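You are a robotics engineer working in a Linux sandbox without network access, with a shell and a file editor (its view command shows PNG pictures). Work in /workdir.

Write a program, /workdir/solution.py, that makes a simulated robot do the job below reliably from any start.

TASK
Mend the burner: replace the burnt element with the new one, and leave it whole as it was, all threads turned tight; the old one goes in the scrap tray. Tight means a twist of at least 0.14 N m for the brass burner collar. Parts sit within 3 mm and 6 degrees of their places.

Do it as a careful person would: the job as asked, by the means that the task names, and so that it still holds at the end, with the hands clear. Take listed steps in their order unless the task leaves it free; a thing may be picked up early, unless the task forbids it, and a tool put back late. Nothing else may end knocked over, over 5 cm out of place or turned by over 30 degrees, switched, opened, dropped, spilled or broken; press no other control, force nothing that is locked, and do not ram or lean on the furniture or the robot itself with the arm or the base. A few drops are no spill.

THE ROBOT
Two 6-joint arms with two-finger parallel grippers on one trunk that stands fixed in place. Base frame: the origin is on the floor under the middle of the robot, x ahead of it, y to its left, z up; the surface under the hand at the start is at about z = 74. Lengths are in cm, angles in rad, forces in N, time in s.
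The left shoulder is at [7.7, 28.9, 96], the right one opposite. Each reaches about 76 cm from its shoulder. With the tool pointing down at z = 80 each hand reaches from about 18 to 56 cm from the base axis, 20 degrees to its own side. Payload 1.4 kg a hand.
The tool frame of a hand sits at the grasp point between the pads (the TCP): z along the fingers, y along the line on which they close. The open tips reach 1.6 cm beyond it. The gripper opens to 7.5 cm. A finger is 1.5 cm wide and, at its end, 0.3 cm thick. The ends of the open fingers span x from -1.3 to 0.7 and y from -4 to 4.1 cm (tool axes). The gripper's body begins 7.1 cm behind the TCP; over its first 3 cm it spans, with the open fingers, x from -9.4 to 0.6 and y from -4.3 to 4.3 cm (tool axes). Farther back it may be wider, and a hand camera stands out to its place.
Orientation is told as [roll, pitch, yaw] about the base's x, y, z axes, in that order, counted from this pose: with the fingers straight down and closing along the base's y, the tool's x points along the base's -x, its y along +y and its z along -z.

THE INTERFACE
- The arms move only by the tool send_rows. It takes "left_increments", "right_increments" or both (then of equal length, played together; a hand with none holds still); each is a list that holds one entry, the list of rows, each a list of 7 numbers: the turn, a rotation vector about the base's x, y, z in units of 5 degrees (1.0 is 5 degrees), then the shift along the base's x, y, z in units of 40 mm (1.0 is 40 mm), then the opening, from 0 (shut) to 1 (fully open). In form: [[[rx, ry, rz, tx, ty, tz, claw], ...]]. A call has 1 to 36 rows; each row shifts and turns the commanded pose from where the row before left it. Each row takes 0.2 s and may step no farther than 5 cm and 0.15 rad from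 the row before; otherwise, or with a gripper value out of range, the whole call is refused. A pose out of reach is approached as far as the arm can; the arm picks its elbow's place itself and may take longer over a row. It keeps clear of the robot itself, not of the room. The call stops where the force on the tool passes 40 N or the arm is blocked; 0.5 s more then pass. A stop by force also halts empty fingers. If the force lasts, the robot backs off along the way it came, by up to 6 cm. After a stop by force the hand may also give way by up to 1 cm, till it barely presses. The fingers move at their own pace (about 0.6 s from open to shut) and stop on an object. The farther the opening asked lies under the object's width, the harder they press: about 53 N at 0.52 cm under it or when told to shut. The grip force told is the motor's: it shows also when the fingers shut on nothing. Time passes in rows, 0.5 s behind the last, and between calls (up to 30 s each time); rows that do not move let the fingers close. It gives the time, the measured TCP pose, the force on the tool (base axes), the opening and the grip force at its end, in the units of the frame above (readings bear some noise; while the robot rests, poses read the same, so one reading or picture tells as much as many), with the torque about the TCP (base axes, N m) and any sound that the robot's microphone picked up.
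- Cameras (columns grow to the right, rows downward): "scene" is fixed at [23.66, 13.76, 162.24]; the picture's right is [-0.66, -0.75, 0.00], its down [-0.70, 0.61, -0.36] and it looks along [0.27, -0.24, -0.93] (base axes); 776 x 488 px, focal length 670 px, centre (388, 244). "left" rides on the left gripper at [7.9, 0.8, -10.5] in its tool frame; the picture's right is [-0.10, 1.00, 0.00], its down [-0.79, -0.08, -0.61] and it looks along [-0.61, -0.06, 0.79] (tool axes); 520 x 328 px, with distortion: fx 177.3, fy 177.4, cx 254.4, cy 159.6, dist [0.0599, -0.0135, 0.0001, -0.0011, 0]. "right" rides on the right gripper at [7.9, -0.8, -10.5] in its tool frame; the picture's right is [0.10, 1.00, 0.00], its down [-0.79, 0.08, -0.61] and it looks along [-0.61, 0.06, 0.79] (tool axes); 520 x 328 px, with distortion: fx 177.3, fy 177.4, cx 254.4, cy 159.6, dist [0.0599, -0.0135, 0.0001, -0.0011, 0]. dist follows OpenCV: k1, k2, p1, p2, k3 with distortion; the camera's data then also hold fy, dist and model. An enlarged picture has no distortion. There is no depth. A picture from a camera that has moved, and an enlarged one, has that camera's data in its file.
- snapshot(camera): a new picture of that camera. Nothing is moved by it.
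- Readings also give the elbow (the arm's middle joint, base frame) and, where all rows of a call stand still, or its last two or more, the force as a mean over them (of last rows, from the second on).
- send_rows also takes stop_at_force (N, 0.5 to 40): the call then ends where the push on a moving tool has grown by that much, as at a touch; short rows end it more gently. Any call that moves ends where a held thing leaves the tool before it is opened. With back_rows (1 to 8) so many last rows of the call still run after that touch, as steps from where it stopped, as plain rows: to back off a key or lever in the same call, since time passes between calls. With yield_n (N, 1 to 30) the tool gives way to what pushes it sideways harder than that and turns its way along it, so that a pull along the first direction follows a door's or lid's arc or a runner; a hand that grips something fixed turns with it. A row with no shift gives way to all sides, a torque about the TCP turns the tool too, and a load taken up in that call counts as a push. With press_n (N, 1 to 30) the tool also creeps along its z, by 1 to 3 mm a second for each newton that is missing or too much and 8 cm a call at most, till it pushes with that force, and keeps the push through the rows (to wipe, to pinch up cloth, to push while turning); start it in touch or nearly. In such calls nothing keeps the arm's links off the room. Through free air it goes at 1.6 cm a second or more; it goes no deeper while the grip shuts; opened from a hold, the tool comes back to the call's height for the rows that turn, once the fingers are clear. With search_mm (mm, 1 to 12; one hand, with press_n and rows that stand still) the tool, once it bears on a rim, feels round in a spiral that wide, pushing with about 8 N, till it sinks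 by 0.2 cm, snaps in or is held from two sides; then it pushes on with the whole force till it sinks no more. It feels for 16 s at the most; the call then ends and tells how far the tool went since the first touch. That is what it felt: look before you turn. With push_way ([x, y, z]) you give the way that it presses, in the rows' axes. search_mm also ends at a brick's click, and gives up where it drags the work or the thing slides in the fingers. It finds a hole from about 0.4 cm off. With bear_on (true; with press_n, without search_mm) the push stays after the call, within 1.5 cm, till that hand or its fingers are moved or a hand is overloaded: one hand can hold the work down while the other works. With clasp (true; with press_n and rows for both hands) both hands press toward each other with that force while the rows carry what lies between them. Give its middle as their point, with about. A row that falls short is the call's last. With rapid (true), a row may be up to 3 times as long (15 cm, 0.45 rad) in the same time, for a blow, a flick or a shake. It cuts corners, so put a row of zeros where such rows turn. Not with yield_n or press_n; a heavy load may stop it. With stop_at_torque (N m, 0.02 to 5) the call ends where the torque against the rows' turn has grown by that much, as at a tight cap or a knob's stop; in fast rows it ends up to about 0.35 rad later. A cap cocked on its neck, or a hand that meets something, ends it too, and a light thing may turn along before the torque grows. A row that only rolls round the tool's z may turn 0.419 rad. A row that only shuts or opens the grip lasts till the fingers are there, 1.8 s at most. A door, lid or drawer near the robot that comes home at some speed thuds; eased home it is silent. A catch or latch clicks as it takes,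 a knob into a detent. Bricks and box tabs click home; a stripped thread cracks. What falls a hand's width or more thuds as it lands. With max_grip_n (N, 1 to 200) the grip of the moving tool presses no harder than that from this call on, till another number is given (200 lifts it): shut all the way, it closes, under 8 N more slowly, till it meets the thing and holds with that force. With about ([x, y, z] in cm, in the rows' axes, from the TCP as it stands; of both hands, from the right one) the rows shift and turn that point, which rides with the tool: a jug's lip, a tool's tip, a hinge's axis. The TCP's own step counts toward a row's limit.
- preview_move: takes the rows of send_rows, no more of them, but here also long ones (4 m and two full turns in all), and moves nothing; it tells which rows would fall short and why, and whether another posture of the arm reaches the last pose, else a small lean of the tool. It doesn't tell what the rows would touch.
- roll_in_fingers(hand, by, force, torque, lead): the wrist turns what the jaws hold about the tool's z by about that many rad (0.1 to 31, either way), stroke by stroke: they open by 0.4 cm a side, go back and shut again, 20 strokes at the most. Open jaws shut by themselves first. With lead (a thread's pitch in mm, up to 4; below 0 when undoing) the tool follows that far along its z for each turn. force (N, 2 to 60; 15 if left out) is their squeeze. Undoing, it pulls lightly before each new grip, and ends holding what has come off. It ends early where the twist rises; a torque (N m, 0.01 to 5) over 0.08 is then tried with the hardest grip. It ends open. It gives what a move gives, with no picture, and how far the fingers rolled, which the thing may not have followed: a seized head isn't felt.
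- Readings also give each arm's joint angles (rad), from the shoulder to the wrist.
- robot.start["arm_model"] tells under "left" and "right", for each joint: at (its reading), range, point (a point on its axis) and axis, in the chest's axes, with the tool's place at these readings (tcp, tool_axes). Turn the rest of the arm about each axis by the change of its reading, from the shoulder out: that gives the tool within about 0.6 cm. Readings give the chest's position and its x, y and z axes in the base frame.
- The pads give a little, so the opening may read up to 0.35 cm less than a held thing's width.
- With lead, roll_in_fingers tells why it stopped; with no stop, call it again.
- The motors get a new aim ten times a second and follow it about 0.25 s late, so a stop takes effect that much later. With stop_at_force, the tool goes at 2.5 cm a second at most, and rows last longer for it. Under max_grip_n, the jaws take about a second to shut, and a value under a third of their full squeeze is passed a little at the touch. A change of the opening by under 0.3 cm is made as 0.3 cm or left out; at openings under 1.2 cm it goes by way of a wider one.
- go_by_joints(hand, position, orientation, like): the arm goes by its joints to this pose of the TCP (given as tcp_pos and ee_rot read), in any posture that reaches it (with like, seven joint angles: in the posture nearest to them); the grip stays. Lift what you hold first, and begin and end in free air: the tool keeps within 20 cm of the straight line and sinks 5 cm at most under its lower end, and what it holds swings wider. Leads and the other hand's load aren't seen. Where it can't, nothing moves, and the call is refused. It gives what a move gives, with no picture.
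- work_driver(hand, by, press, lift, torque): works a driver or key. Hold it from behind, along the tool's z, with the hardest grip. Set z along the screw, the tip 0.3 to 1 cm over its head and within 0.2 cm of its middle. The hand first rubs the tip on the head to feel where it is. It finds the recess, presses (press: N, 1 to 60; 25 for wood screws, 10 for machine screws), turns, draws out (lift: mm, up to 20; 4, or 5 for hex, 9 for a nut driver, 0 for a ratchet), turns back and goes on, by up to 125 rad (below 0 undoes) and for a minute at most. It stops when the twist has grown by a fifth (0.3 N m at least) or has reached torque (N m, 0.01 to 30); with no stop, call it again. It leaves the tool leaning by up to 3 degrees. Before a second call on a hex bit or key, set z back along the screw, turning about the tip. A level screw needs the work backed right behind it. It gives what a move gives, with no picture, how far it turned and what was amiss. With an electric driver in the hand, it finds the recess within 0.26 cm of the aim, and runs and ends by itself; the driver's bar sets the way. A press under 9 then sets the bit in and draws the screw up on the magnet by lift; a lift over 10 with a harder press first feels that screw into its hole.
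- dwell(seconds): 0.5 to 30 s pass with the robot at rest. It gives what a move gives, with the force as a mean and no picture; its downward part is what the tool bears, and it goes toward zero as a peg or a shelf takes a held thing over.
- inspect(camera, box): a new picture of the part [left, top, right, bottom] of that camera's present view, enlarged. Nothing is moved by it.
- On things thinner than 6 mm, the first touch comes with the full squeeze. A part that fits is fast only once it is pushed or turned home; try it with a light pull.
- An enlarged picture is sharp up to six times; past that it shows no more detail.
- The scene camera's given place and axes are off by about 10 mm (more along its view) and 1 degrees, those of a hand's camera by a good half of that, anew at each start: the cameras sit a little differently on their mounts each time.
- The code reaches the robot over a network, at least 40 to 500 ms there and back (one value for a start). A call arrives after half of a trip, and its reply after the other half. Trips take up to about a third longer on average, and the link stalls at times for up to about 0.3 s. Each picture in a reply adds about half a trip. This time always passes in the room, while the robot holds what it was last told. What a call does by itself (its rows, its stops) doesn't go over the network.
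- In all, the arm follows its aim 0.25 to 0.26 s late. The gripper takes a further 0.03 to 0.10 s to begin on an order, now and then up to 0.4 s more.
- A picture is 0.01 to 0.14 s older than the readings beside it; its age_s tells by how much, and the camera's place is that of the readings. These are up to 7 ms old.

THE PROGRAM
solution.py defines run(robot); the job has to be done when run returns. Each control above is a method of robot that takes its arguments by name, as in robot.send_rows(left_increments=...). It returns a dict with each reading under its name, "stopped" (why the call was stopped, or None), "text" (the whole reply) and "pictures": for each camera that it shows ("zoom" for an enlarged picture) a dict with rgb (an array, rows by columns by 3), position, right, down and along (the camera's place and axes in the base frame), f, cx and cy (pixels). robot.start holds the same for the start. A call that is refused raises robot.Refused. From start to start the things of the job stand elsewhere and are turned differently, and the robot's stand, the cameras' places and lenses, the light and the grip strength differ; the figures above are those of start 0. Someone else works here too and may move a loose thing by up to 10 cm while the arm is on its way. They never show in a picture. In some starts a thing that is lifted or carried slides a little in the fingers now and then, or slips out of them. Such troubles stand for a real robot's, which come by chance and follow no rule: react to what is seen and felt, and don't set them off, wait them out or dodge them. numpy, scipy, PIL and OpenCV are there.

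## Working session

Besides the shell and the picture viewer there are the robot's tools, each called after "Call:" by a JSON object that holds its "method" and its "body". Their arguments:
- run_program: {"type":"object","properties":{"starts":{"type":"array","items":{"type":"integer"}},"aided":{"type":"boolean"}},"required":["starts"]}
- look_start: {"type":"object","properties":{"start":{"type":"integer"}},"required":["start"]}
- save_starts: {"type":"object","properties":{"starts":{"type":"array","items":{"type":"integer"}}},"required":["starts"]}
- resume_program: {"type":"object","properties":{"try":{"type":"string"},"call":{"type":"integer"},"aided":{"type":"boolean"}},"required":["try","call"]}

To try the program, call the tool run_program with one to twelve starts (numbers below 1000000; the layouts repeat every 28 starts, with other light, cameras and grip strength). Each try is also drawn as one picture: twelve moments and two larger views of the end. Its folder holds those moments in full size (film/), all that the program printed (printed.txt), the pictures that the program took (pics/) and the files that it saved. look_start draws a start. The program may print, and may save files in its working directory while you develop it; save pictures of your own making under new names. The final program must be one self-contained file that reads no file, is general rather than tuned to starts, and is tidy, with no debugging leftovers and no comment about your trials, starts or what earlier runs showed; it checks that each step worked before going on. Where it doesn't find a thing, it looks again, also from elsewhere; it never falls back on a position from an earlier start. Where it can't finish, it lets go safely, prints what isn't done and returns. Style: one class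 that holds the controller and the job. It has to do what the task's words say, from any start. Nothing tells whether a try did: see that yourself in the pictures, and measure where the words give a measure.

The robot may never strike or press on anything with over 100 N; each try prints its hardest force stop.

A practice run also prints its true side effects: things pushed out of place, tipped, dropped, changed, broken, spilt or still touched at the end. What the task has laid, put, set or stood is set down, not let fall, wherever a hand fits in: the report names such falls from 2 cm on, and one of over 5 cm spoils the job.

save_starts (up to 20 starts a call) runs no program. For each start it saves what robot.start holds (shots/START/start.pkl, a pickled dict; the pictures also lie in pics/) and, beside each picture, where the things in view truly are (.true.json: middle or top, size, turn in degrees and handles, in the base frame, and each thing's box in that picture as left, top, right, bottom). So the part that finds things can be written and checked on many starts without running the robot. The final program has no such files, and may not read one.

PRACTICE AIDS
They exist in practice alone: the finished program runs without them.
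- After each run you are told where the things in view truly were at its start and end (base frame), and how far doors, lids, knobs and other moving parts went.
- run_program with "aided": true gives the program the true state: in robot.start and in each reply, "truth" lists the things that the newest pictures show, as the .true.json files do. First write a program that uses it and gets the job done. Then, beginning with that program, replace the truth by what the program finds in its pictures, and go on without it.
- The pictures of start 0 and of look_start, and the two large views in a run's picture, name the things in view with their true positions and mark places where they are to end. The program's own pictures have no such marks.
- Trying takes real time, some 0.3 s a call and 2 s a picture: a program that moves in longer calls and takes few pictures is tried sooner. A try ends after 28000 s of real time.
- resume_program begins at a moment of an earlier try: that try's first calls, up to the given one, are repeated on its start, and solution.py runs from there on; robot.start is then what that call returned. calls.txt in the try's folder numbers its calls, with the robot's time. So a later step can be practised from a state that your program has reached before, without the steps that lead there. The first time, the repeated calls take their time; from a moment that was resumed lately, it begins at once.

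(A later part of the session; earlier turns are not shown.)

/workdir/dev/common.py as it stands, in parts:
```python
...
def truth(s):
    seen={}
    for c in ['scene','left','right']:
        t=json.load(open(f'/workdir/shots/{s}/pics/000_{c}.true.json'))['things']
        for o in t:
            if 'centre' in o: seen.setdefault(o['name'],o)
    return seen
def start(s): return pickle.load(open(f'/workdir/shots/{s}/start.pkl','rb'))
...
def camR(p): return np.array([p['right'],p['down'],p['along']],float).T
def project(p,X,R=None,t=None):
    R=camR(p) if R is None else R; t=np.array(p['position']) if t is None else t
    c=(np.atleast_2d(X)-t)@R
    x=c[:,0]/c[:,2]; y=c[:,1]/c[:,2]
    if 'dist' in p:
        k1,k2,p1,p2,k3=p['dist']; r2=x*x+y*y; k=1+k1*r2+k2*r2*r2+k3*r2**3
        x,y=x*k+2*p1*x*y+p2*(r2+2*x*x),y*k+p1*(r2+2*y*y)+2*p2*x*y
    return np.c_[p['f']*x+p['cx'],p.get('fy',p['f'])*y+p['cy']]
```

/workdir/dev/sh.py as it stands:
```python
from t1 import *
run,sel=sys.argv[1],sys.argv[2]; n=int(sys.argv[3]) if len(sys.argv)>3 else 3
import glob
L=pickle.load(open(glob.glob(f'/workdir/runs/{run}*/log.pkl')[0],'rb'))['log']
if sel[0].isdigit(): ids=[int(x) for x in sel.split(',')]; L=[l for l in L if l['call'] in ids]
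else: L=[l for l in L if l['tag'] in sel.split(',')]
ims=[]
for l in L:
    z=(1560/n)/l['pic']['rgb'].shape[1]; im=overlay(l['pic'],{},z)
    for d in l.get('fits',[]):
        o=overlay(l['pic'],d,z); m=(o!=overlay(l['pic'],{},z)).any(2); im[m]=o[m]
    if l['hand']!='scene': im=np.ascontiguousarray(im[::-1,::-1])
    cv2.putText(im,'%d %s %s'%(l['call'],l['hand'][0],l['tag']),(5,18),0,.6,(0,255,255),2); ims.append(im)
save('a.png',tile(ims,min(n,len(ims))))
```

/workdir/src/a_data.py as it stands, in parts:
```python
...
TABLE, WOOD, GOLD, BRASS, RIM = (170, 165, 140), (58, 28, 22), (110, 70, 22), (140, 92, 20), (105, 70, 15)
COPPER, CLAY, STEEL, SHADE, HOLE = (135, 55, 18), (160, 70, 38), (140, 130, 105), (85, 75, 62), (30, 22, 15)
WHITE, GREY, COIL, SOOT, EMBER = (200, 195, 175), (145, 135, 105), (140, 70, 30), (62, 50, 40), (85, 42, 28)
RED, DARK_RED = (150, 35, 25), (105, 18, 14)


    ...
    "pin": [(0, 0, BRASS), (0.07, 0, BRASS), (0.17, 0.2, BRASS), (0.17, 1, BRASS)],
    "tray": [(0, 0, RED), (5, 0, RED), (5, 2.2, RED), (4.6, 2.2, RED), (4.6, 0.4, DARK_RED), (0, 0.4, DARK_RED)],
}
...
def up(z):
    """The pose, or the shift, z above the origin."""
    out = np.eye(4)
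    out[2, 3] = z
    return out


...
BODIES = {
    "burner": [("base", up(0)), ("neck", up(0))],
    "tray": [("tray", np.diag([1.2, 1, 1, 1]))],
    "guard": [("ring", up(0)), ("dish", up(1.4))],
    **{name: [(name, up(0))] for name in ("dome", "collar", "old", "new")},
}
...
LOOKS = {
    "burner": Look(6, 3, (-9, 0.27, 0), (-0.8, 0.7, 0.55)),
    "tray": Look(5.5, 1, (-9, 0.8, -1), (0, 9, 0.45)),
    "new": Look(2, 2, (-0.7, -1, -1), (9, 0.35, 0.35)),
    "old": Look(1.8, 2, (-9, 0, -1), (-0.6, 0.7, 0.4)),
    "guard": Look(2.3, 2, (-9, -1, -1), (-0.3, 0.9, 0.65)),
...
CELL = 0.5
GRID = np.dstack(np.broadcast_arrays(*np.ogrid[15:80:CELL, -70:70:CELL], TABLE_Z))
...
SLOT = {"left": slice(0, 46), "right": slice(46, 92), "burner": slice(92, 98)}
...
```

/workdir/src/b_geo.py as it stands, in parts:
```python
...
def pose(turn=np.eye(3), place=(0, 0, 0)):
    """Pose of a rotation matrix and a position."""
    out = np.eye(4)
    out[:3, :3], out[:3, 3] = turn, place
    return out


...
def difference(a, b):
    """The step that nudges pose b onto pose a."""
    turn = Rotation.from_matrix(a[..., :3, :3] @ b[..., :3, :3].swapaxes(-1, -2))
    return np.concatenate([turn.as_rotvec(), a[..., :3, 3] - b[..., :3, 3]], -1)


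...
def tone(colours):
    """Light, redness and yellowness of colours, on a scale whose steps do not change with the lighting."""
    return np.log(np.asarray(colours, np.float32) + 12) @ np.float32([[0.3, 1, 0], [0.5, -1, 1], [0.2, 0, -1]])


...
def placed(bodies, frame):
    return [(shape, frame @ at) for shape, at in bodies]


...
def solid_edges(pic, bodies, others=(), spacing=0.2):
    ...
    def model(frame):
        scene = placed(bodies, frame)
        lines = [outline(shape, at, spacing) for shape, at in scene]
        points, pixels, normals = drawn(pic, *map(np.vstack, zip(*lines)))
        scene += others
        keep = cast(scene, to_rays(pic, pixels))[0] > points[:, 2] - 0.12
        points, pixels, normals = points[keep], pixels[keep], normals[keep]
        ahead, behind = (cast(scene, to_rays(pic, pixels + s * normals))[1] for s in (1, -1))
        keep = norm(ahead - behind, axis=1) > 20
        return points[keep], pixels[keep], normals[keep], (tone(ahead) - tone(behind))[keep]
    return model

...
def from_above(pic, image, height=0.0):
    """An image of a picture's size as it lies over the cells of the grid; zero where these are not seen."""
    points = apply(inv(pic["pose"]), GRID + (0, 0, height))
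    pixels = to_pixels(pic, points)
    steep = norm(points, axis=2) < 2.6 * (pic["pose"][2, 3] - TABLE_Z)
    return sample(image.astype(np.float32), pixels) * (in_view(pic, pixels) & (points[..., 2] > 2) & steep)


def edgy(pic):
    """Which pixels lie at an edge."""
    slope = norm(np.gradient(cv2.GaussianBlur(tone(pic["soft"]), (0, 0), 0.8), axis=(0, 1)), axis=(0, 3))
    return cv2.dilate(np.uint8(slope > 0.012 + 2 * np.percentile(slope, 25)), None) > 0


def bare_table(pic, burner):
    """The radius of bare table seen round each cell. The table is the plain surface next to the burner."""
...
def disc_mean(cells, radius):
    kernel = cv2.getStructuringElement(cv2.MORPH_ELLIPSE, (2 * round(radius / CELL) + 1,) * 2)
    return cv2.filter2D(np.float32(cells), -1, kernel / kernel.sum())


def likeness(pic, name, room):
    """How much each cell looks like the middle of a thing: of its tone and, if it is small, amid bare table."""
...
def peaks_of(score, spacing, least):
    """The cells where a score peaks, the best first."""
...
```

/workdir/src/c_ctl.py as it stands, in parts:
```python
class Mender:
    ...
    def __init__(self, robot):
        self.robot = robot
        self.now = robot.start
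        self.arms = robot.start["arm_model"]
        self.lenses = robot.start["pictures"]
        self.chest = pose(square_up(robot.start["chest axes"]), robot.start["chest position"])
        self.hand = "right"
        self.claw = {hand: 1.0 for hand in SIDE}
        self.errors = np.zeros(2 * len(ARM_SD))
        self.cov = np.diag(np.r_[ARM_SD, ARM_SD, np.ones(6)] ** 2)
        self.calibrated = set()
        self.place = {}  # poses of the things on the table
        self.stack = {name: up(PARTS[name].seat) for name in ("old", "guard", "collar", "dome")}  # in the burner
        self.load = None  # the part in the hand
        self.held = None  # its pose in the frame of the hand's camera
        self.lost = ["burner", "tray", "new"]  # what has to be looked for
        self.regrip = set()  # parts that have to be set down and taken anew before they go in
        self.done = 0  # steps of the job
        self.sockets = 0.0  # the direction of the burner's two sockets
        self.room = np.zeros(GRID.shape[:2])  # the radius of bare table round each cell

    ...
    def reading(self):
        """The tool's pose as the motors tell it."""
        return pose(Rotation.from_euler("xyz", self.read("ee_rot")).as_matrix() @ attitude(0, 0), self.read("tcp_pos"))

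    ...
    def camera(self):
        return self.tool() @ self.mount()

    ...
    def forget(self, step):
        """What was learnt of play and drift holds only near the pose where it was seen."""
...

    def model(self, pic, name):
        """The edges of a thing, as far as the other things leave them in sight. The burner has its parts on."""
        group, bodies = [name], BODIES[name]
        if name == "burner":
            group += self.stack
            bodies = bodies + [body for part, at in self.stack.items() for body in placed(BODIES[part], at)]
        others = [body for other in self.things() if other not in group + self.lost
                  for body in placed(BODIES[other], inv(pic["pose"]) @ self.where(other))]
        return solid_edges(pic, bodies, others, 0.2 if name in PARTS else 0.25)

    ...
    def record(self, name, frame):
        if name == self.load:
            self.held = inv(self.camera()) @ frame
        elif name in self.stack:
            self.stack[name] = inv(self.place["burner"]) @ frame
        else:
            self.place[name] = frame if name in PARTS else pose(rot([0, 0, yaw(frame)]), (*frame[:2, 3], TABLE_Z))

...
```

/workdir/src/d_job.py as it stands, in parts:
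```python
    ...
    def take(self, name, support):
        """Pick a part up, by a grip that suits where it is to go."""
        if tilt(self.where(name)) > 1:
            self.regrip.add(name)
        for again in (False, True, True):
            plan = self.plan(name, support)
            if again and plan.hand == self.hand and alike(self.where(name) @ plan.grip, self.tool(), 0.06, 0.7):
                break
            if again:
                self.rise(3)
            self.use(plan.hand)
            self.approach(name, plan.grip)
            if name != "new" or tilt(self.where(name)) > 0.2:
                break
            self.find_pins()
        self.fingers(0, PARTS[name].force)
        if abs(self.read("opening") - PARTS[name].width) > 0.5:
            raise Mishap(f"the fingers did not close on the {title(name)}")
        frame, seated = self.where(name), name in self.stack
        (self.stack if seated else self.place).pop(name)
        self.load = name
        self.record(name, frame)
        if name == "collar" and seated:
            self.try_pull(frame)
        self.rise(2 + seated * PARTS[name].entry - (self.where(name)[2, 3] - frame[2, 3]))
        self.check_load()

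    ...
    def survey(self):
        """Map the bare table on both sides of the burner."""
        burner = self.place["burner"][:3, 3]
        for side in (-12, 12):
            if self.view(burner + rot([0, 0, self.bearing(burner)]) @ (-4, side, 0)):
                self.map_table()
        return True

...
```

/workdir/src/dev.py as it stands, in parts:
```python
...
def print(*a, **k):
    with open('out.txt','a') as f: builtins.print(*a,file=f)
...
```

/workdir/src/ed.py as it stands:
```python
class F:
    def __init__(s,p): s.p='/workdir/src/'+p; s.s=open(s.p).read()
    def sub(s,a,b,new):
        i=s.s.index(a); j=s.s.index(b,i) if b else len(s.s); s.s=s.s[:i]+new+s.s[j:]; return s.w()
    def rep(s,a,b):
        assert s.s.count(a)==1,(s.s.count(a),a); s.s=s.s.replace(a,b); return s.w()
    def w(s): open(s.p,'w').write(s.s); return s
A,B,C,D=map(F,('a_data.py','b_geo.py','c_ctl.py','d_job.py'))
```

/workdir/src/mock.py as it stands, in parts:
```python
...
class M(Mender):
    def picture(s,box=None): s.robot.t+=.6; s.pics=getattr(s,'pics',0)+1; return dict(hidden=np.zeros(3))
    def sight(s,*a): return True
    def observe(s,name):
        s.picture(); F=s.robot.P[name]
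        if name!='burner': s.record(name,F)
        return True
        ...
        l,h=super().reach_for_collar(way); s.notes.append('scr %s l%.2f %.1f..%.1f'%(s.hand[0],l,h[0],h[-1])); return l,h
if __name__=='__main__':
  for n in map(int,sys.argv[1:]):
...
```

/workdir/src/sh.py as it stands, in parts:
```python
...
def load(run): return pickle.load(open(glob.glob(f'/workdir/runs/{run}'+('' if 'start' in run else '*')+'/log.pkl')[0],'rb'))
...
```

View /workdir/view/a.png

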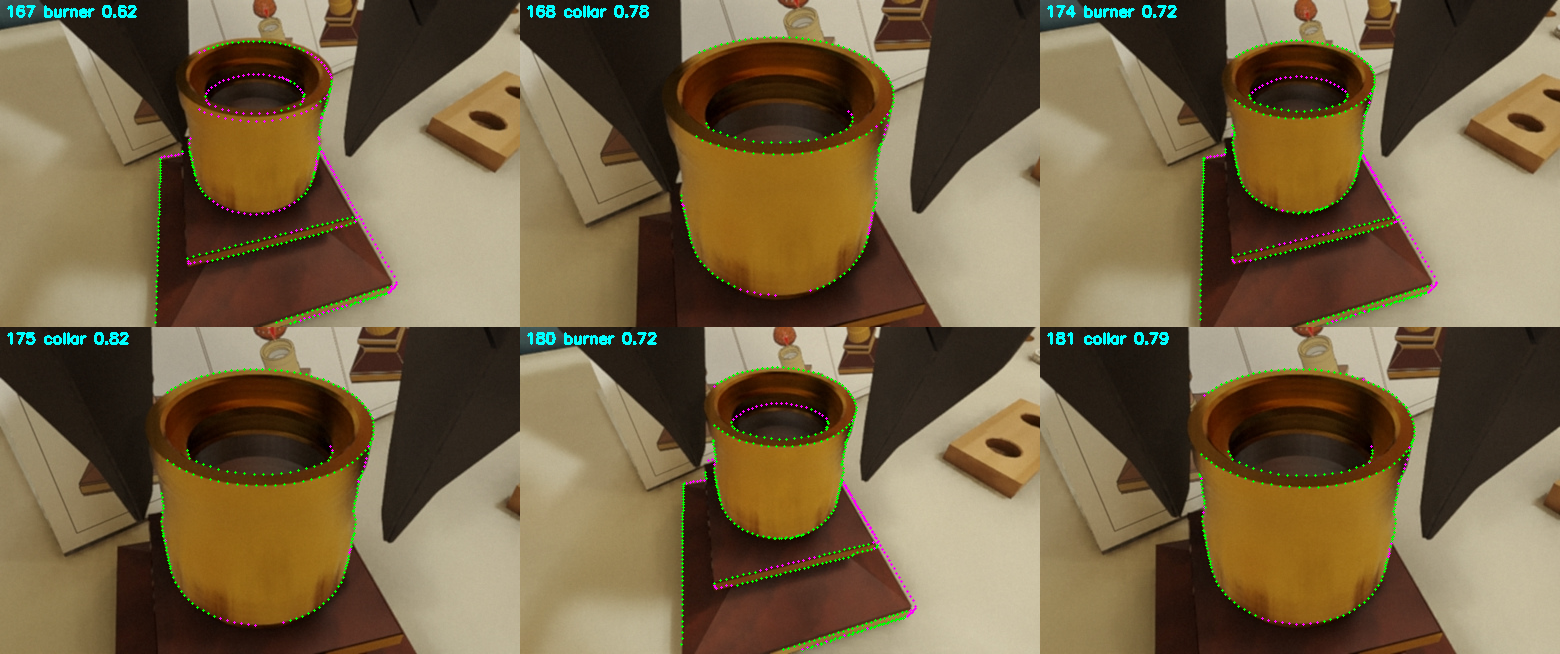

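```bash
cd /workdir/src; python sh.py 023_start3 25-39 4; cp ../view/a.png ../view/b.png; python sh.py 023_start3 58-78 5
```

```text
(no output)
```

View /workdir/view/b.png

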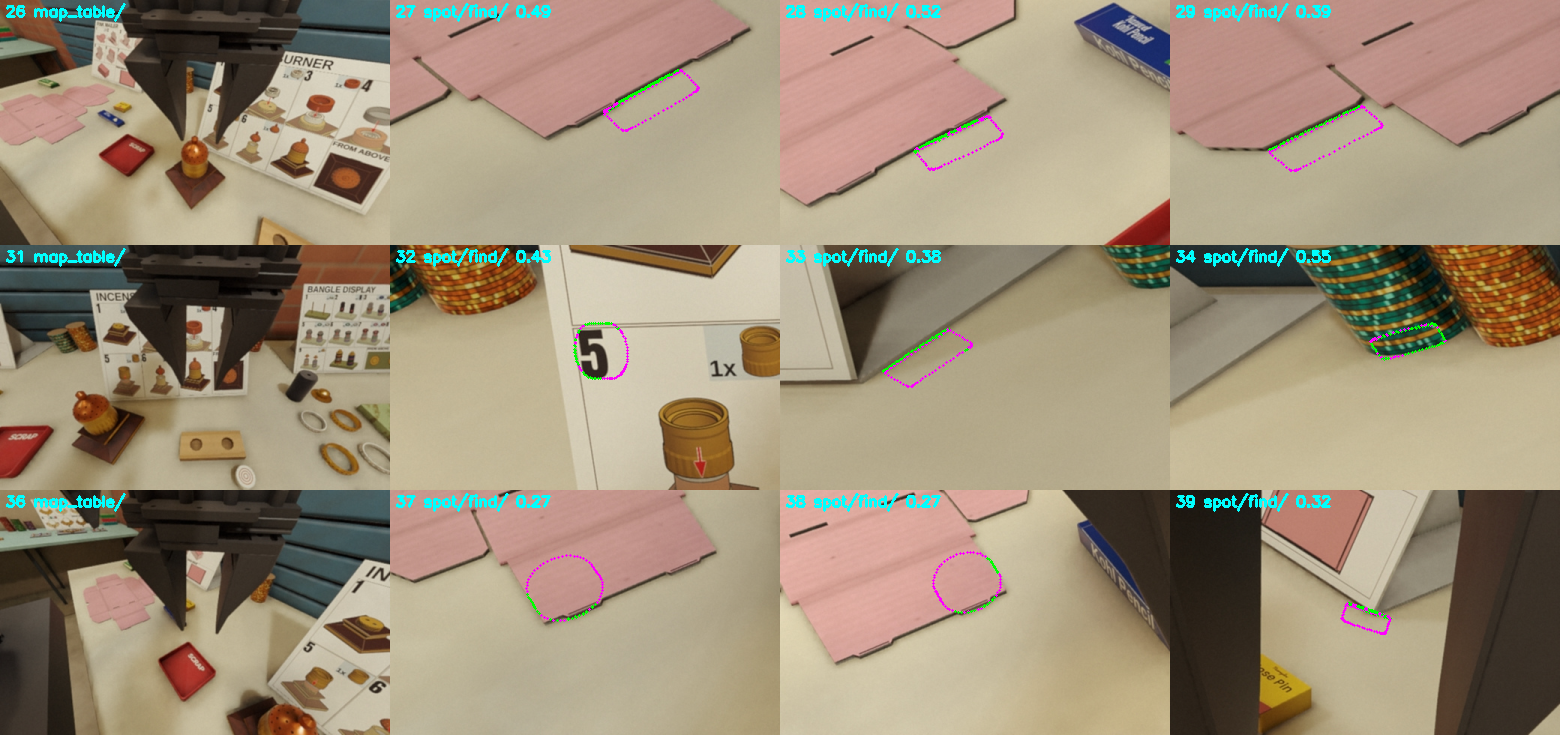

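View /workdir/view/a.png

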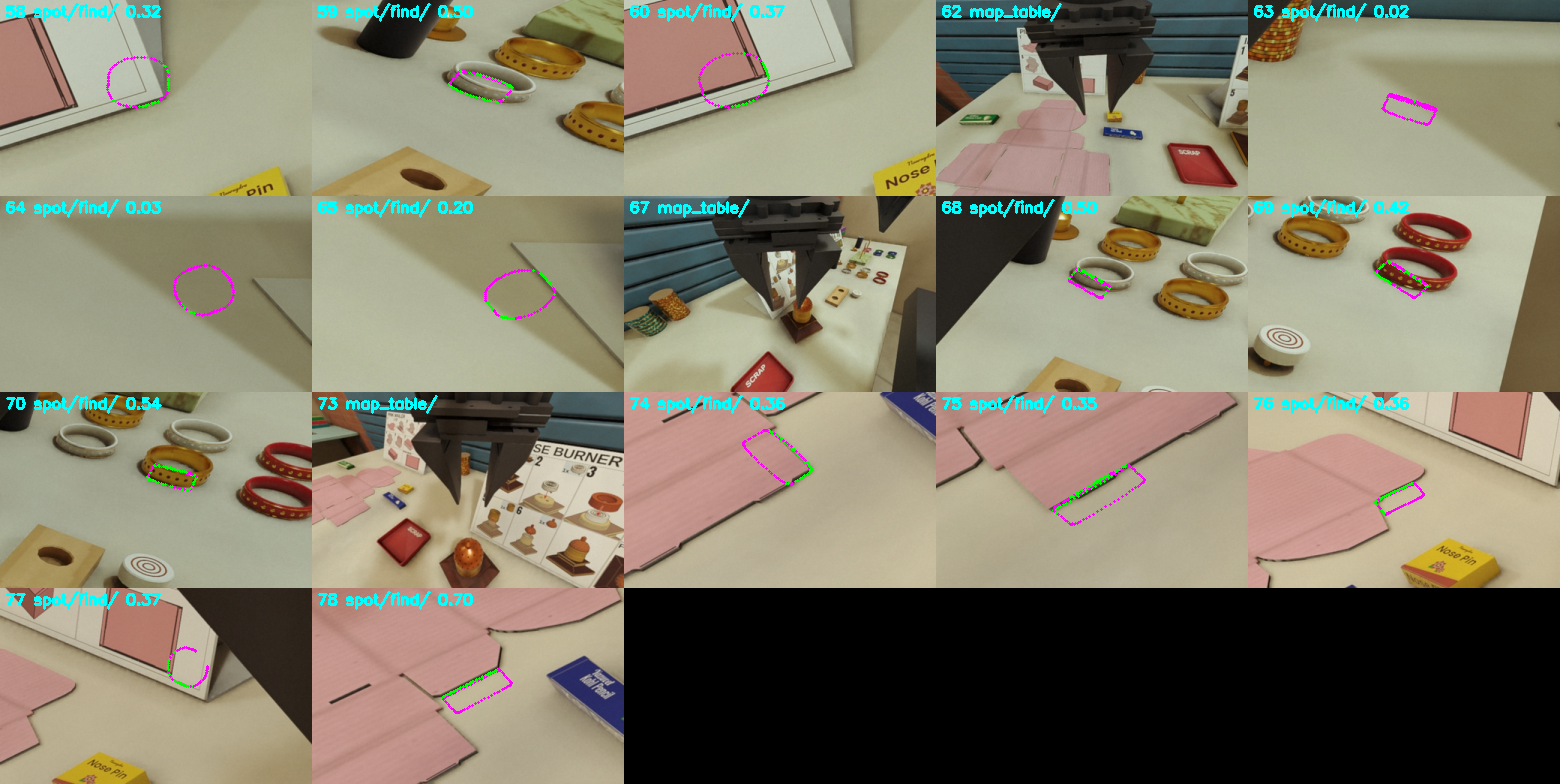

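```bash
cd /workdir/src; awk '$2>=446 && $2<=631 || $2>=699' ../runs/023_start3/out.txt | grep obs | grep -v "burner" | sed 's/true.*err/err/' | cut -c4-110; python sh.py 023_start3 495,498,499,503,509,540,541,543,546,558,561,566,570,596,600,627 4
```

```text
obs 456 collar H 0.93  [ 42.01 -12.41  85.19] t1.1 y70 err [1.25 0.21 0.04]
obs 459 collar H 0.93  [ 39.14 -25.08  76.89] t0.5 y45 err [ 1.22 -0.17 -0.26]
obs 466 collar  0.87  [ 38.78 -25.09  73.74] t0.4 y45 err [ 1.17 -0.17 -0.21]
obs 473 guard H 0.80  [ 41.96 -12.46  83.04] t0.7 y70 err [ 1.17  0.15 -0.01]
obs 476 guard H 0.71  [27.49  2.48 76.93] t0.5 y105 err [0.88 0.48 0.08]
obs 482 guard  0.64  [27.64  2.66 74.14] t0.5 y105 err [1.04 0.55 0.09]
obs 491 old H 0.88  [ 41.99 -12.57  81.58] t0.8 y69 err [ 1.2   0.03 -0.02]
obs 494 old H 0.84  [39.74  7.21 77.02] t0.2 y72 err [1.14 0.41 0.02]
obs 495 tray  0.44 FAIL [39.73  7.16 74.  ] t0.0 y87 err [ 2.43 -0.84  0.  ]
obs 502 old H 0.79  [38.8   8.7  77.05] t0.1 y89 err [1.   0.5  0.05]
obs 503 tray  0.53  [38.31  8.74 74.  ] t0.0 y88 err [1.01 0.74 0.  ]
obs 509 old  0.81  [38.54  9.09 74.52] t0.5 y88 err [1.04 0.58 0.12]
obs 512 new  0.06 FAIL [42.21 35.19 73.88] t30.9 y179 err [11.13 78.11 -0.3 ]
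obs 537 new  0.88  [ 31.9  -42.85  74.07] t0.7 y0 err [ 0.81 -0.54  0.07]
obs 539 new  0.77  [ 31.91 -42.96  73.95] t1.2 y0 err [ 0.8  -0.64 -0.05]
obs 543 new H 0.86  [ 31.65 -42.85  75.83] t0.8 y74 err [ 0.76 -0.63  0.03]
obs 545 new H 0.82  [ 42.46 -12.57  83.01] t0.3 y70 err [ 1.06 -0.07  0.01]
obs 549 new H 0.84  [ 42.34 -12.59  81.37] t0.4 y69 err [ 1.05 -0.09 -0.03]
obs 552 new H 0.82  [ 42.07 -12.31  80.62] t0.2 y70 err [ 1.07 -0.01  0.02]
obs 555 new H 0.82  [ 41.93 -12.41  80.23] t0.7 y70 err [ 1.04 -0.12 -0.07]
obs 558 new H 0.80  [ 42.07 -12.49  80.42] t0.1 y70 err [ 1.07 -0.19  0.02]
obs 561 new H 0.84  [ 42.29 -12.47  80.6 ] t0.3 y70 err [ 1.09 -0.18 -0.  ]
obs 566 new H 0.79  [ 42.34 -12.67  79.16] t0.1 y70 err [ 1.13 -0.27 -0.04]
obs 570 new S 0.88  [ 42.29 -12.67  79.17] t0.1 y70 err [ 1.09 -0.27 -0.03]
obs 573 guard  0.58  [27.65  2.62 73.8 ] t1.1 y105 err [ 1.05  0.53 -0.25]
obs 575 guard  0.72  [27.57  2.49 74.04] t0.4 y105 err [ 0.97  0.38 -0.01]
obs 577 guard  0.71  [27.63  2.48 74.06] t0.7 y105 err [1.03 0.37 0.01]
obs 579 guard  0.71  [27.62  2.47 74.08] t0.6 y105 err [1.02 0.36 0.03]
obs 582 guard H 0.89  [27.62  2.46 75.96] t1.2 y105 err [1.03 0.45 0.11]
obs 584 guard H 0.88  [ 42.26 -12.36  84.19] t0.5 y70 err [ 1.15 -0.06 -0.06]
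obs 588 guard H 0.87  [ 42.27 -12.58  83.04] t0.3 y69 err [ 1.06 -0.08 -0.01]
obs 591 guard H 0.79  [ 42.28 -12.56  81.89] t0.3 y69 err [ 1.08 -0.05 -0.06]
obs 596 guard H 0.89  [ 42.37 -12.48  80.17] t0.3 y69 err [ 1.07 -0.09 -0.08]
obs 600 guard S 0.78  [ 42.23 -12.54  80.24] t0.2 y69 err [ 1.04 -0.14 -0.01]
obs 603 collar  0.81  [ 38.73 -25.18  73.82] t0.9 y45 err [ 1.1  -0.27 -0.13]
obs 605 collar  0.80  [ 38.62 -25.09  73.74] t0.2 y45 err [ 1.02 -0.19 -0.21]
obs 607 collar  0.81  [ 38.59 -25.02  73.77] t0.1 y45 err [ 0.99 -0.11 -0.18]
obs 609 collar  0.82  [ 38.62 -24.99  73.74] t0.1 y45 err [ 1.02 -0.08 -0.21]
obs 612 collar H 0.89  [ 38.13 -25.07  75.29] t1.0 y45 err [ 1.06 -0.14 -0.16]
obs 614 collar H 0.92  [ 42.37 -12.66  85.73] t0.6 y69 err [ 1.06  0.02 -0.02]
obs 618 collar H 0.89  [ 42.38 -12.51  84.37] t0.1 y70 err [ 1.09 -0.02  0.02]
obs 621 collar H 0.85  [ 42.15 -12.5   83.6 ] t0.2 y70 err [1.06 0.09 0.05]
obs 627 collar H 0.85  [ 42.25 -12.44  79.89] t0.1 y70 err [ 1.06 -0.04 -0.06]
obs 631 collar S 0.82  [ 42.24 -12.46  79.93] t0.1 y70 err [ 1.05 -0.07 -0.02]
obs 708 collar S 0.85  [ 42.1  -12.57  79.24] t0.1 y72 err [ 1.   -0.07  0.09]
obs 713 dome  0.93  [31.37 -6.78 74.14] t0.7 y90 err [1.05 0.08 0.14]
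obs 715 dome  0.88  [31.36 -6.7  74.02] t0.4 y90 err [1.06 0.18 0.02]
obs 717 dome  0.88  [31.27 -6.63 74.01] t0.1 y90 err [0.97 0.26 0.01]
obs 719 dome  0.86  [31.24 -6.64 74.02] t0.2 y90 err [0.95 0.25 0.02]
obs 722 dome H 0.87  [30.95 -6.88 75.73] t0.8 y90 err [0.93 0.18 0.13]
obs 724 dome H 0.77  [ 42.14 -12.31  87.05] t0.2 y72 err [ 1.04 -0.3   0.05]
obs 728 dome H 0.77  [ 42.21 -12.76  85.4 ] t0.3 y71 err [ 1.   -0.16  0.1 ]
obs 731 dome H 0.67  [ 42.21 -12.74  84.71] t0.2 y71 err [ 1.03 -0.14  0.11]
obs 734 dome H 0.62  [ 41.95 -12.81  84.32] t0.5 y72 err [ 0.98 -0.2   0.12]
obs 737 dome H 0.65  [ 41.99 -12.79  84.5 ] t0.1 y72 err [ 0.99 -0.19  0.2 ]
obs 740 dome H 0.71  [ 42.2  -12.63  84.8 ] t0.2 y72 err [ 1.   -0.14  0.1 ]
obs 744 dome H 0.71  [ 42.23 -12.62  83.68] t0.3 y72 err [ 1.02 -0.13  0.08]
obs 748 dome S 0.84  [ 42.2  -12.66  83.72] t0.7 y72 err [ 0.97 -0.18  0.12]
```

View /workdir/view/a.png

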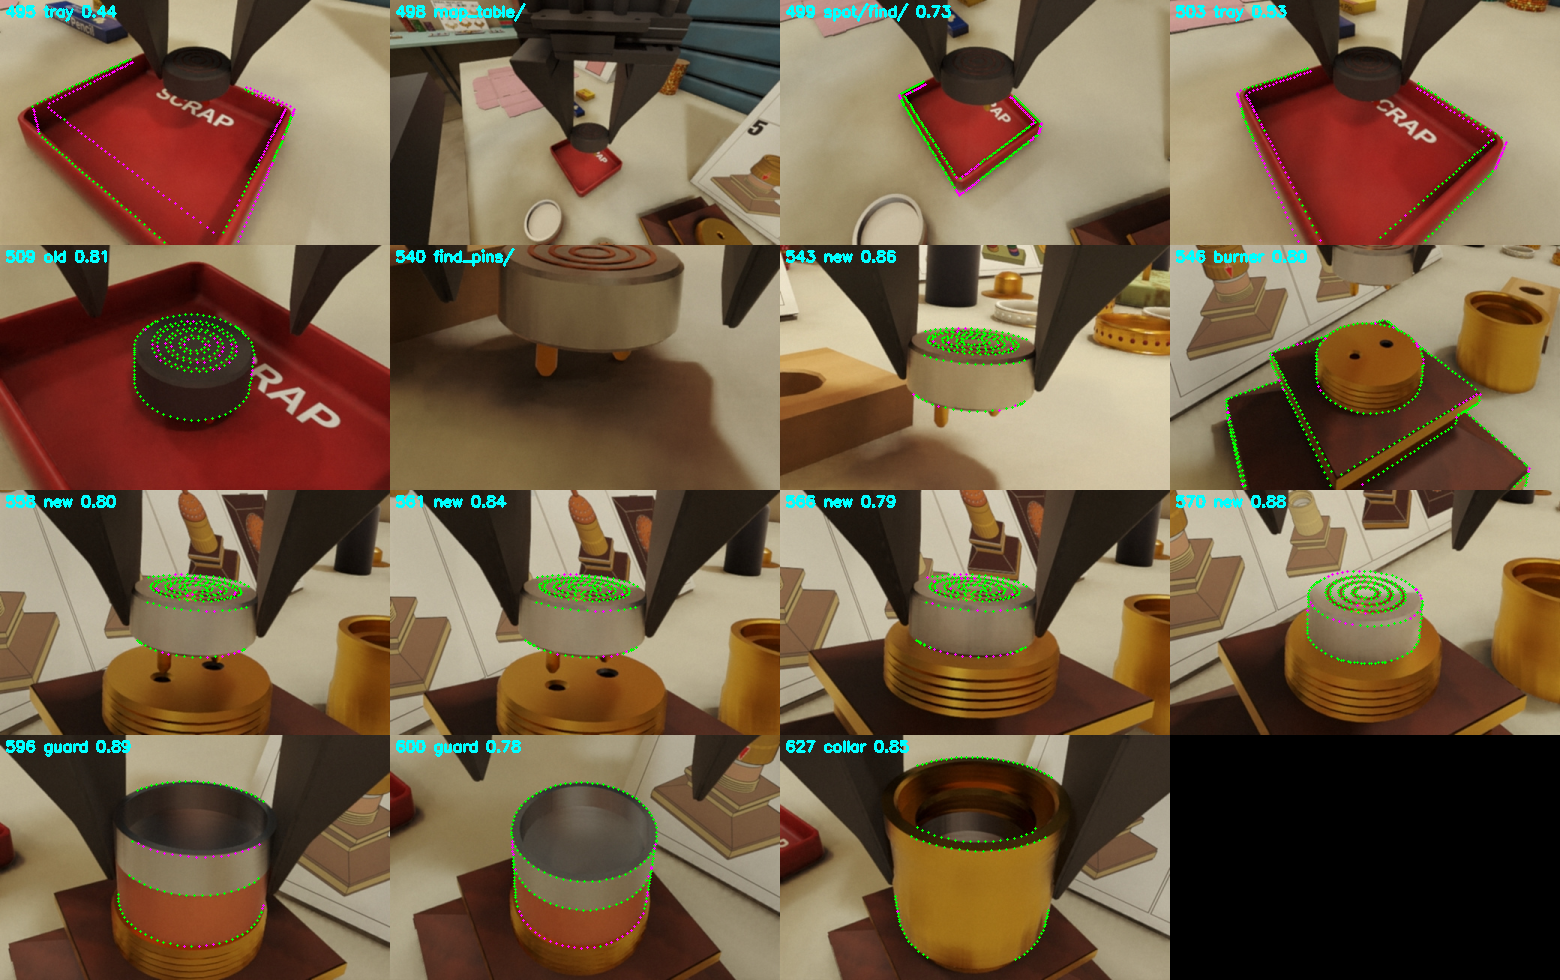

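```bash
cd /workdir/src; cp [a-d]_*.py old/; python - <<'E'
from ed import *
A.rep('''"tray": [(0, 0, RED), (5, 0, RED), (5, 2.2, RED), (4.6, 2.2, RED), (4.6, 0.4, DARK_RED), (0, 0.4, DARK_RED)],''','''"tray": [(0, 0, RED), (5, 0, RED), (5, 2.2, RED), (4.6, 2.2, RED), (4.6, 0.4, RED), (0, 0.4, RED)],''')
A.rep('''COPPER, CLAY, STEEL, SHADE, HOLE = (135, 55, 18), (160, 70, 38), (140, 130, 105), (85, 75, 62), (30, 22, 15)''','''COPPER, CLAY, STEEL, SHADE, RED = (135, 55, 18), (160, 70, 38), (140, 130, 105), (85, 75, 62), (140, 30, 22)''')
A.rep('''RED, DARK_RED = (150, 35, 25), (105, 18, 14)\n''','')
B.rep('''        keep = norm(ahead - behind, axis=1) > 20
        return points[keep], pixels[keep], normals[keep], (tone(ahead) - tone(behind))[keep]
''','''        steps, keep = tone(ahead) - tone(behind), np.flatnonzero(norm(ahead - behind, axis=1) > 20)
        marks = np.c_[pixels * frame[2, 3] // (0.7 * spacing * pic["f"]), normals * steps[:, :1] > 0]
        keep = keep[np.unique(marks[keep], axis=0, return_index=True)[1]]  # edges that fall together count once
        return points[keep], pixels[keep], normals[keep], steps[keep]
''')
C.sub("    def model(self, pic, name):","        others = [body",'''    def model(self, pic, name):
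        """The edges of a thing, as far as the others leave them in sight. The burner, while whole, is one thing."""
        group = [name] + [part for part in self.stack if name == "burner" and self.whole]
        bodies = BODIES[name] + [body for part in group[1:] for body in placed(BODIES[part], self.stack[part])]
''')
C.rep('''        self.load = None  # the part in the hand''','''        self.whole = True  # no part of the burner has been moved yet
        self.load = None  # the part in the hand''')
D.rep('''        self.load = name
        self.record(name, frame)''','''        self.load, self.whole = name, False
        self.record(name, frame)''')
E
cat > rp.py <<'E'
# replay of the filter on logged pictures
from off import *
import common
class R(Mender):
    def __init__(s,run):
        D=s.D=load(run); n=int(glob.glob(f'/workdir/runs/{run}*')[0].split('start')[1])
        class Rb: start=dict(common.start(n%28),arm_model=D['arms'],pictures=D['lenses'])
        super().__init__(Rb); s.chest=pickle.loads(D['states'][min(D['states'])])['chest']
    def shoot(s,*a): return dict(picture(s.l),pose=s.camera())
    def walk(s,lo=0,hi=1e9):
        L={l['call']:l for l in s.D['log']}
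        for c in sorted(s.D['states']):
            if c<lo or c>hi: continue
            st=s.st=pickle.loads(s.D['states'][c])
            if c==lo: s.__dict__.update(st); s.now=st['lastnow']; s.whole=st.get('whole',st['done']<1); continue
            s.hand=st['hand']; b=s.reading(); s.now=st['lastnow']; s.forget(difference(s.reading(),b))
            if c+1 in L: s.l=L[c+1]; yield s.l
E
cat > r1.py <<'E'
from rp import *
for run,lo,hi in (('023_start3',101,260),('023_start1',52,200)):
    b=R(run); h=0
    for l in b.walk(lo,hi):
        tr=l['truth']
        if l.get('name')=='burner':
            if 'swing' in l['tag'] or l['call']>lo+9: h=min(h+.093,.76)
            b.stack['collar']=up(5.2+h*float(sys.argv[1])); b.cov[SLOT["burner"], SLOT["burner"]] += np.diag([0, 0, 0.03, 0.1, 0.1, 0]) ** 2
            ok=b.observe('burner'); e=(b.place['burner'][:2,3]-tr['incense burner']['centre'][:2]).round(2)
        elif l.get('name')=='collar':
            b.observe('collar'); print(l['call'],ok,e,(b.stack['collar'][:3,3]-(0,0,5.2)).round(2),'%.2f'%h)
E
python r1.py 1 | awk 'NR%2' ; python r1.py 0 | awk 'NR%4==0'
```

```text
113 True [ 0.85 -0.49] [-0.02 -0.04  0.08] 0.09
127 True [ 0.82 -0.45] [-0.01 -0.04  0.27] 0.28
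141 True [ 0.83 -0.39] [-0.01 -0.03  0.47] 0.46
155 True [ 0.82 -0.35] [-0.01 -0.02  0.67] 0.65
168 True [ 0.82 -0.31] [-0.02 -0.01  0.77] 0.76
181 True [ 0.83 -0.37] [-0.01 -0.    0.76] 0.76
195 True [ 0.82 -0.38] [ 0.02 -0.03  0.76] 0.76
207 True [ 0.81 -0.4 ] [-0.01 -0.01  0.76] 0.76
219 True [ 0.82 -0.39] [ 0.01 -0.02  0.75] 0.76
241 True [ 0.8 -0.4] [-0.   -0.01  0.77] 0.76
254 True [ 0.83 -0.42] [-0.02 -0.01  0.77] 0.76
68 True [-1.22  0.25] [-0.01 -0.04  0.08] 0.19
82 True [-1.28  0.3 ] [-0.01 -0.04  0.26] 0.37
96 True [-1.28  0.3 ] [-0.   -0.04  0.45] 0.56
109 True [-1.28  0.31] [-0.   -0.02  0.65] 0.74
122 True [-1.28  0.3 ] [ 0.02 -0.    0.75] 0.76
136 True [-1.29  0.27] [-0.03 -0.02  0.75] 0.76
149 True [-1.35  0.34] [-0.01  0.02  0.77] 0.76
161 True [-1.3   0.31] [-0.02 -0.    0.75] 0.76
175 True [-1.3   0.22] [ 0.02 -0.01  0.73] 0.76
197 True [-1.29  0.31] [ 0.03 -0.    0.76] 0.76
133 True [ 0.83 -0.41] [-0.02 -0.04  0.37] 0.37
161 True [ 0.86 -0.4 ] [-0.   -0.02  0.76] 0.74
188 True [ 0.86 -0.41] [ 0.01 -0.01  0.76] 0.76
213 True [ 0.82 -0.41] [-0.01 -0.    0.76] 0.76
247 True [ 0.8  -0.39] [-0.02 -0.01  0.77] 0.76
75 True [-1.27  0.3 ] [-0.01 -0.05  0.17] 0.28
103 True [-1.29  0.32] [-0.01 -0.03  0.56] 0.65
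129 True [-1.3   0.31] [-0.02 -0.    0.75] 0.76
155 True [-1.3   0.29] [-0.   -0.01  0.75] 0.76
191 True [-1.29  0.27] [0.02 0.   0.75] 0.76
```

```bash
cd /workdir/src; cat > o7.py <<'E'
from off import *
import common
def cases():
    for s in range(28):
        st=common.start(s); tr=common.truth(s)
        for h in ('right','left','scene'):
            p=st['pictures'][h]; rgb=p['rgb']; hid=np.zeros(rgb.shape[:2],bool)
            if 'dist' in p:
                rgb=cv2.undistort(rgb,np.array([[p['f'],0,p['cx']],[0,p['fy'],p['cy']],[0,0,1]]),np.array(p['dist'])); hid[150:,130:390]=True
            pic=dict(p,rgb=rgb,soft=cv2.GaussianBlur(rgb.astype(np.float32),(0,0),.7),hidden=hid,pose=pose(common.camR(p),p['position']))
            yield f'{s}{h[0]}',pic,tr
    for r in glob.glob('/workdir/runs/02[3-9]*/log.pkl'):
        D=pickle.load(open(r,'rb'))
        for l in D['log']:
            if 'map_table' in l['tag'] and 'new element' in l['truth']: yield r[14:26]+str(l['call']),picture(l),dict(D['tr'],**l['truth'])
def roundness(pic,look):
    tones=tone(pic['soft']); seen=from_above(pic,np.ones(pic['hidden'].shape),look.height)
    t=from_above(pic,tones[...,0],look.height); gx,gy=np.gradient(t); g=(gx+1j*gy)*cv2.erode(seen,None)
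    f=g*g/(abs(g)**2+.03**2)
    x,y=np.mgrid[-6:7,-6:7]*CELL; z=x+1j*y; k=np.conj(z*z)/(abs(z)**2+1e-6)*(abs(z)>.7)*(abs(z)<look.radius+.4); k/=abs(k).sum()
    return np.maximum(cv2.filter2D(f.real,-1,k.real)-cv2.filter2D(f.imag,-1,k.imag),0)
def lk2(pic,name,room,mode):
    look, tones, edges = LOOKS[name], tone(pic["soft"]), edgy(pic)
    tones[..., 0] -= np.percentile(tones[..., 0], 85)
    like = ((tones > look.low) & (tones < look.high)).all(2) & (edges | (name != "new"))
    score = disc_mean(from_above(pic, like, look.height), look.radius)
    seen=from_above(pic,np.ones(pic['hidden'].shape),look.height)
    bare = from_above(pic, ~edges, look.height) * (0.3 + 0.7 * (room > 0))
    amid=disc_mean(bare,look.radius+4)/(disc_mean(seen,look.radius+4)+.1)
    if mode==0: return cv2.GaussianBlur(score*(.3+amid),(0,0),1.5)
    r=cv2.dilate(roundness(pic,look),None)
    if mode==1: return r*score
    if mode==2: return r*score*(.3+amid)
    if mode==3: return r*np.sqrt(np.maximum(score,0))*(.1+amid)
if __name__=='__main__':
  out=[]
  for tag,pic,tr in cases():
    X=np.array(tr['new element']['centre']); c=np.round((X[:2]-GRID[0,0,:2])/CELL).astype(int)
    if from_above(pic,np.ones(pic['hidden'].shape),2)[c[0]-2:c[0]+3,c[1]-2:c[1]+3].min()<.5: continue
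    room=bare_table(pic,pose(place=[*tr['incense burner']['centre'][:2],74])); rs=[]
    for sc in [likeness(pic,'new',room)]+[lk2(pic,'new',room,m) for m in range(4)]:
        rs.append(next((i for i,c in enumerate(islice(peaks_of(sc,4,0.001),30)) if norm(GRID[c][:2]-X[:2])<4.5),30))
    out.append(rs); print(tag,rs,end='; ')
  print(); print((np.array(out)<3).mean(0),(np.array(out)<1).mean(0),(np.array(out)<10).mean(0))
E
python o7.py
```

```text
0r [2, 2, 0, 0, 0]; 0l [1, 1, 30, 30, 19]; 0s [0, 0, 0, 0, 0]; 1l [0, 0, 0, 0, 0]; 1s [0, 0, 2, 0, 0]; 2s [1, 1, 0, 0, 0]; 3r [2, 3, 0, 0, 0]; 3l [30, 30, 6, 5, 6]; 3s [0, 0, 0, 0, 0]; 4s [0, 0, 0, 0, 0]; 5r [2, 2, 1, 0, 1]; 5l [2, 0, 0, 3, 5]; 6r [0, 0, 1, 0, 0]; 6l [30, 30, 30, 30, 30]; 6s [14, 14, 12, 2, 3]; 7l [2, 2, 1, 0, 0]; 7s [0, 0, 0, 0, 0]; 8s [1, 1, 0, 0, 0]; 9s [16, 15, 0, 0, 0]; 10r [7, 2, 11, 6, 5]; 10l [11, 14, 1, 1, 10]; 10s [0, 0, 2, 0, 0]; 11r [0, 0, 2, 0, 0]; 11l [0, 0, 1, 0, 0]; 11s [2, 2, 0, 0, 0]; 12s [1, 1, 2, 0, 0]; 13r [0, 0, 2, 1, 2]; 13s [0, 0, 1, 0, 0]; 14r [3, 4, 0, 0, 0]; 14l [2, 2, 0, 0, 0]; 14s [30, 30, 0, 0, 0]; 15l [3, 5, 0, 0, 0]; 16s [0, 0, 2, 0, 0]; 17r [0, 0, 4, 0, 0]; 17l [30, 30, 30, 30, 30]; 17s [0, 0, 0, 0, 0]; 18r [4, 4, 1, 0, 0]; 18l [1, 1, 0, 0, 0]; 18s [3, 3, 1, 0, 0]; 19r [1, 1, 3, 0, 0]; 19l [30, 30, 2, 1, 30]; 20s [2, 3, 7, 4, 2]; 21s [0, 0, 1, 0, 0]; 22r [0, 0, 0, 0, 0]; 22s [6, 6, 0, 0, 0]; 23r [0, 0, 1, 0, 0]; 23l [3, 4, 0, 0, 0]; 23s [30, 30, 30, 30, 30]; 24l [5, 7, 0, 0, 0]; 24s [0, 0, 30, 5, 2]; 25r [0, 0, 4, 0, 0]; 25l [5, 5, 0, 0, 0]; 25s [0, 0, 0, 0, 0]; 26s [1, 1, 0, 0, 0]; 27s [0, 0, 3, 0, 1]; 023_start1/l3 [0, 0, 1, 0, 0]; 023_start1/l22 [0, 0, 3, 0, 0]; 023_start1/l25 [0, 0, 2, 0, 0]; 023_start1/l28 [0, 0, 0, 0, 0]; 023_start3/l31 [30, 24, 8, 7, 8]; 023_start3/l57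 [14, 13, 3, 4, 7]; 023_start3/l67 [3, 4, 0, 0, 0]; 023_start3/l521 [11, 10, 3, 4, 6]; 023_start3/l531 [2, 2, 0, 0, 0]; 
[0.65625  0.640625 0.734375 0.8125   0.796875] [0.40625  0.421875 0.4375   0.75     0.71875 ] [0.8125   0.8125   0.890625 0.9375   0.90625 ]
```

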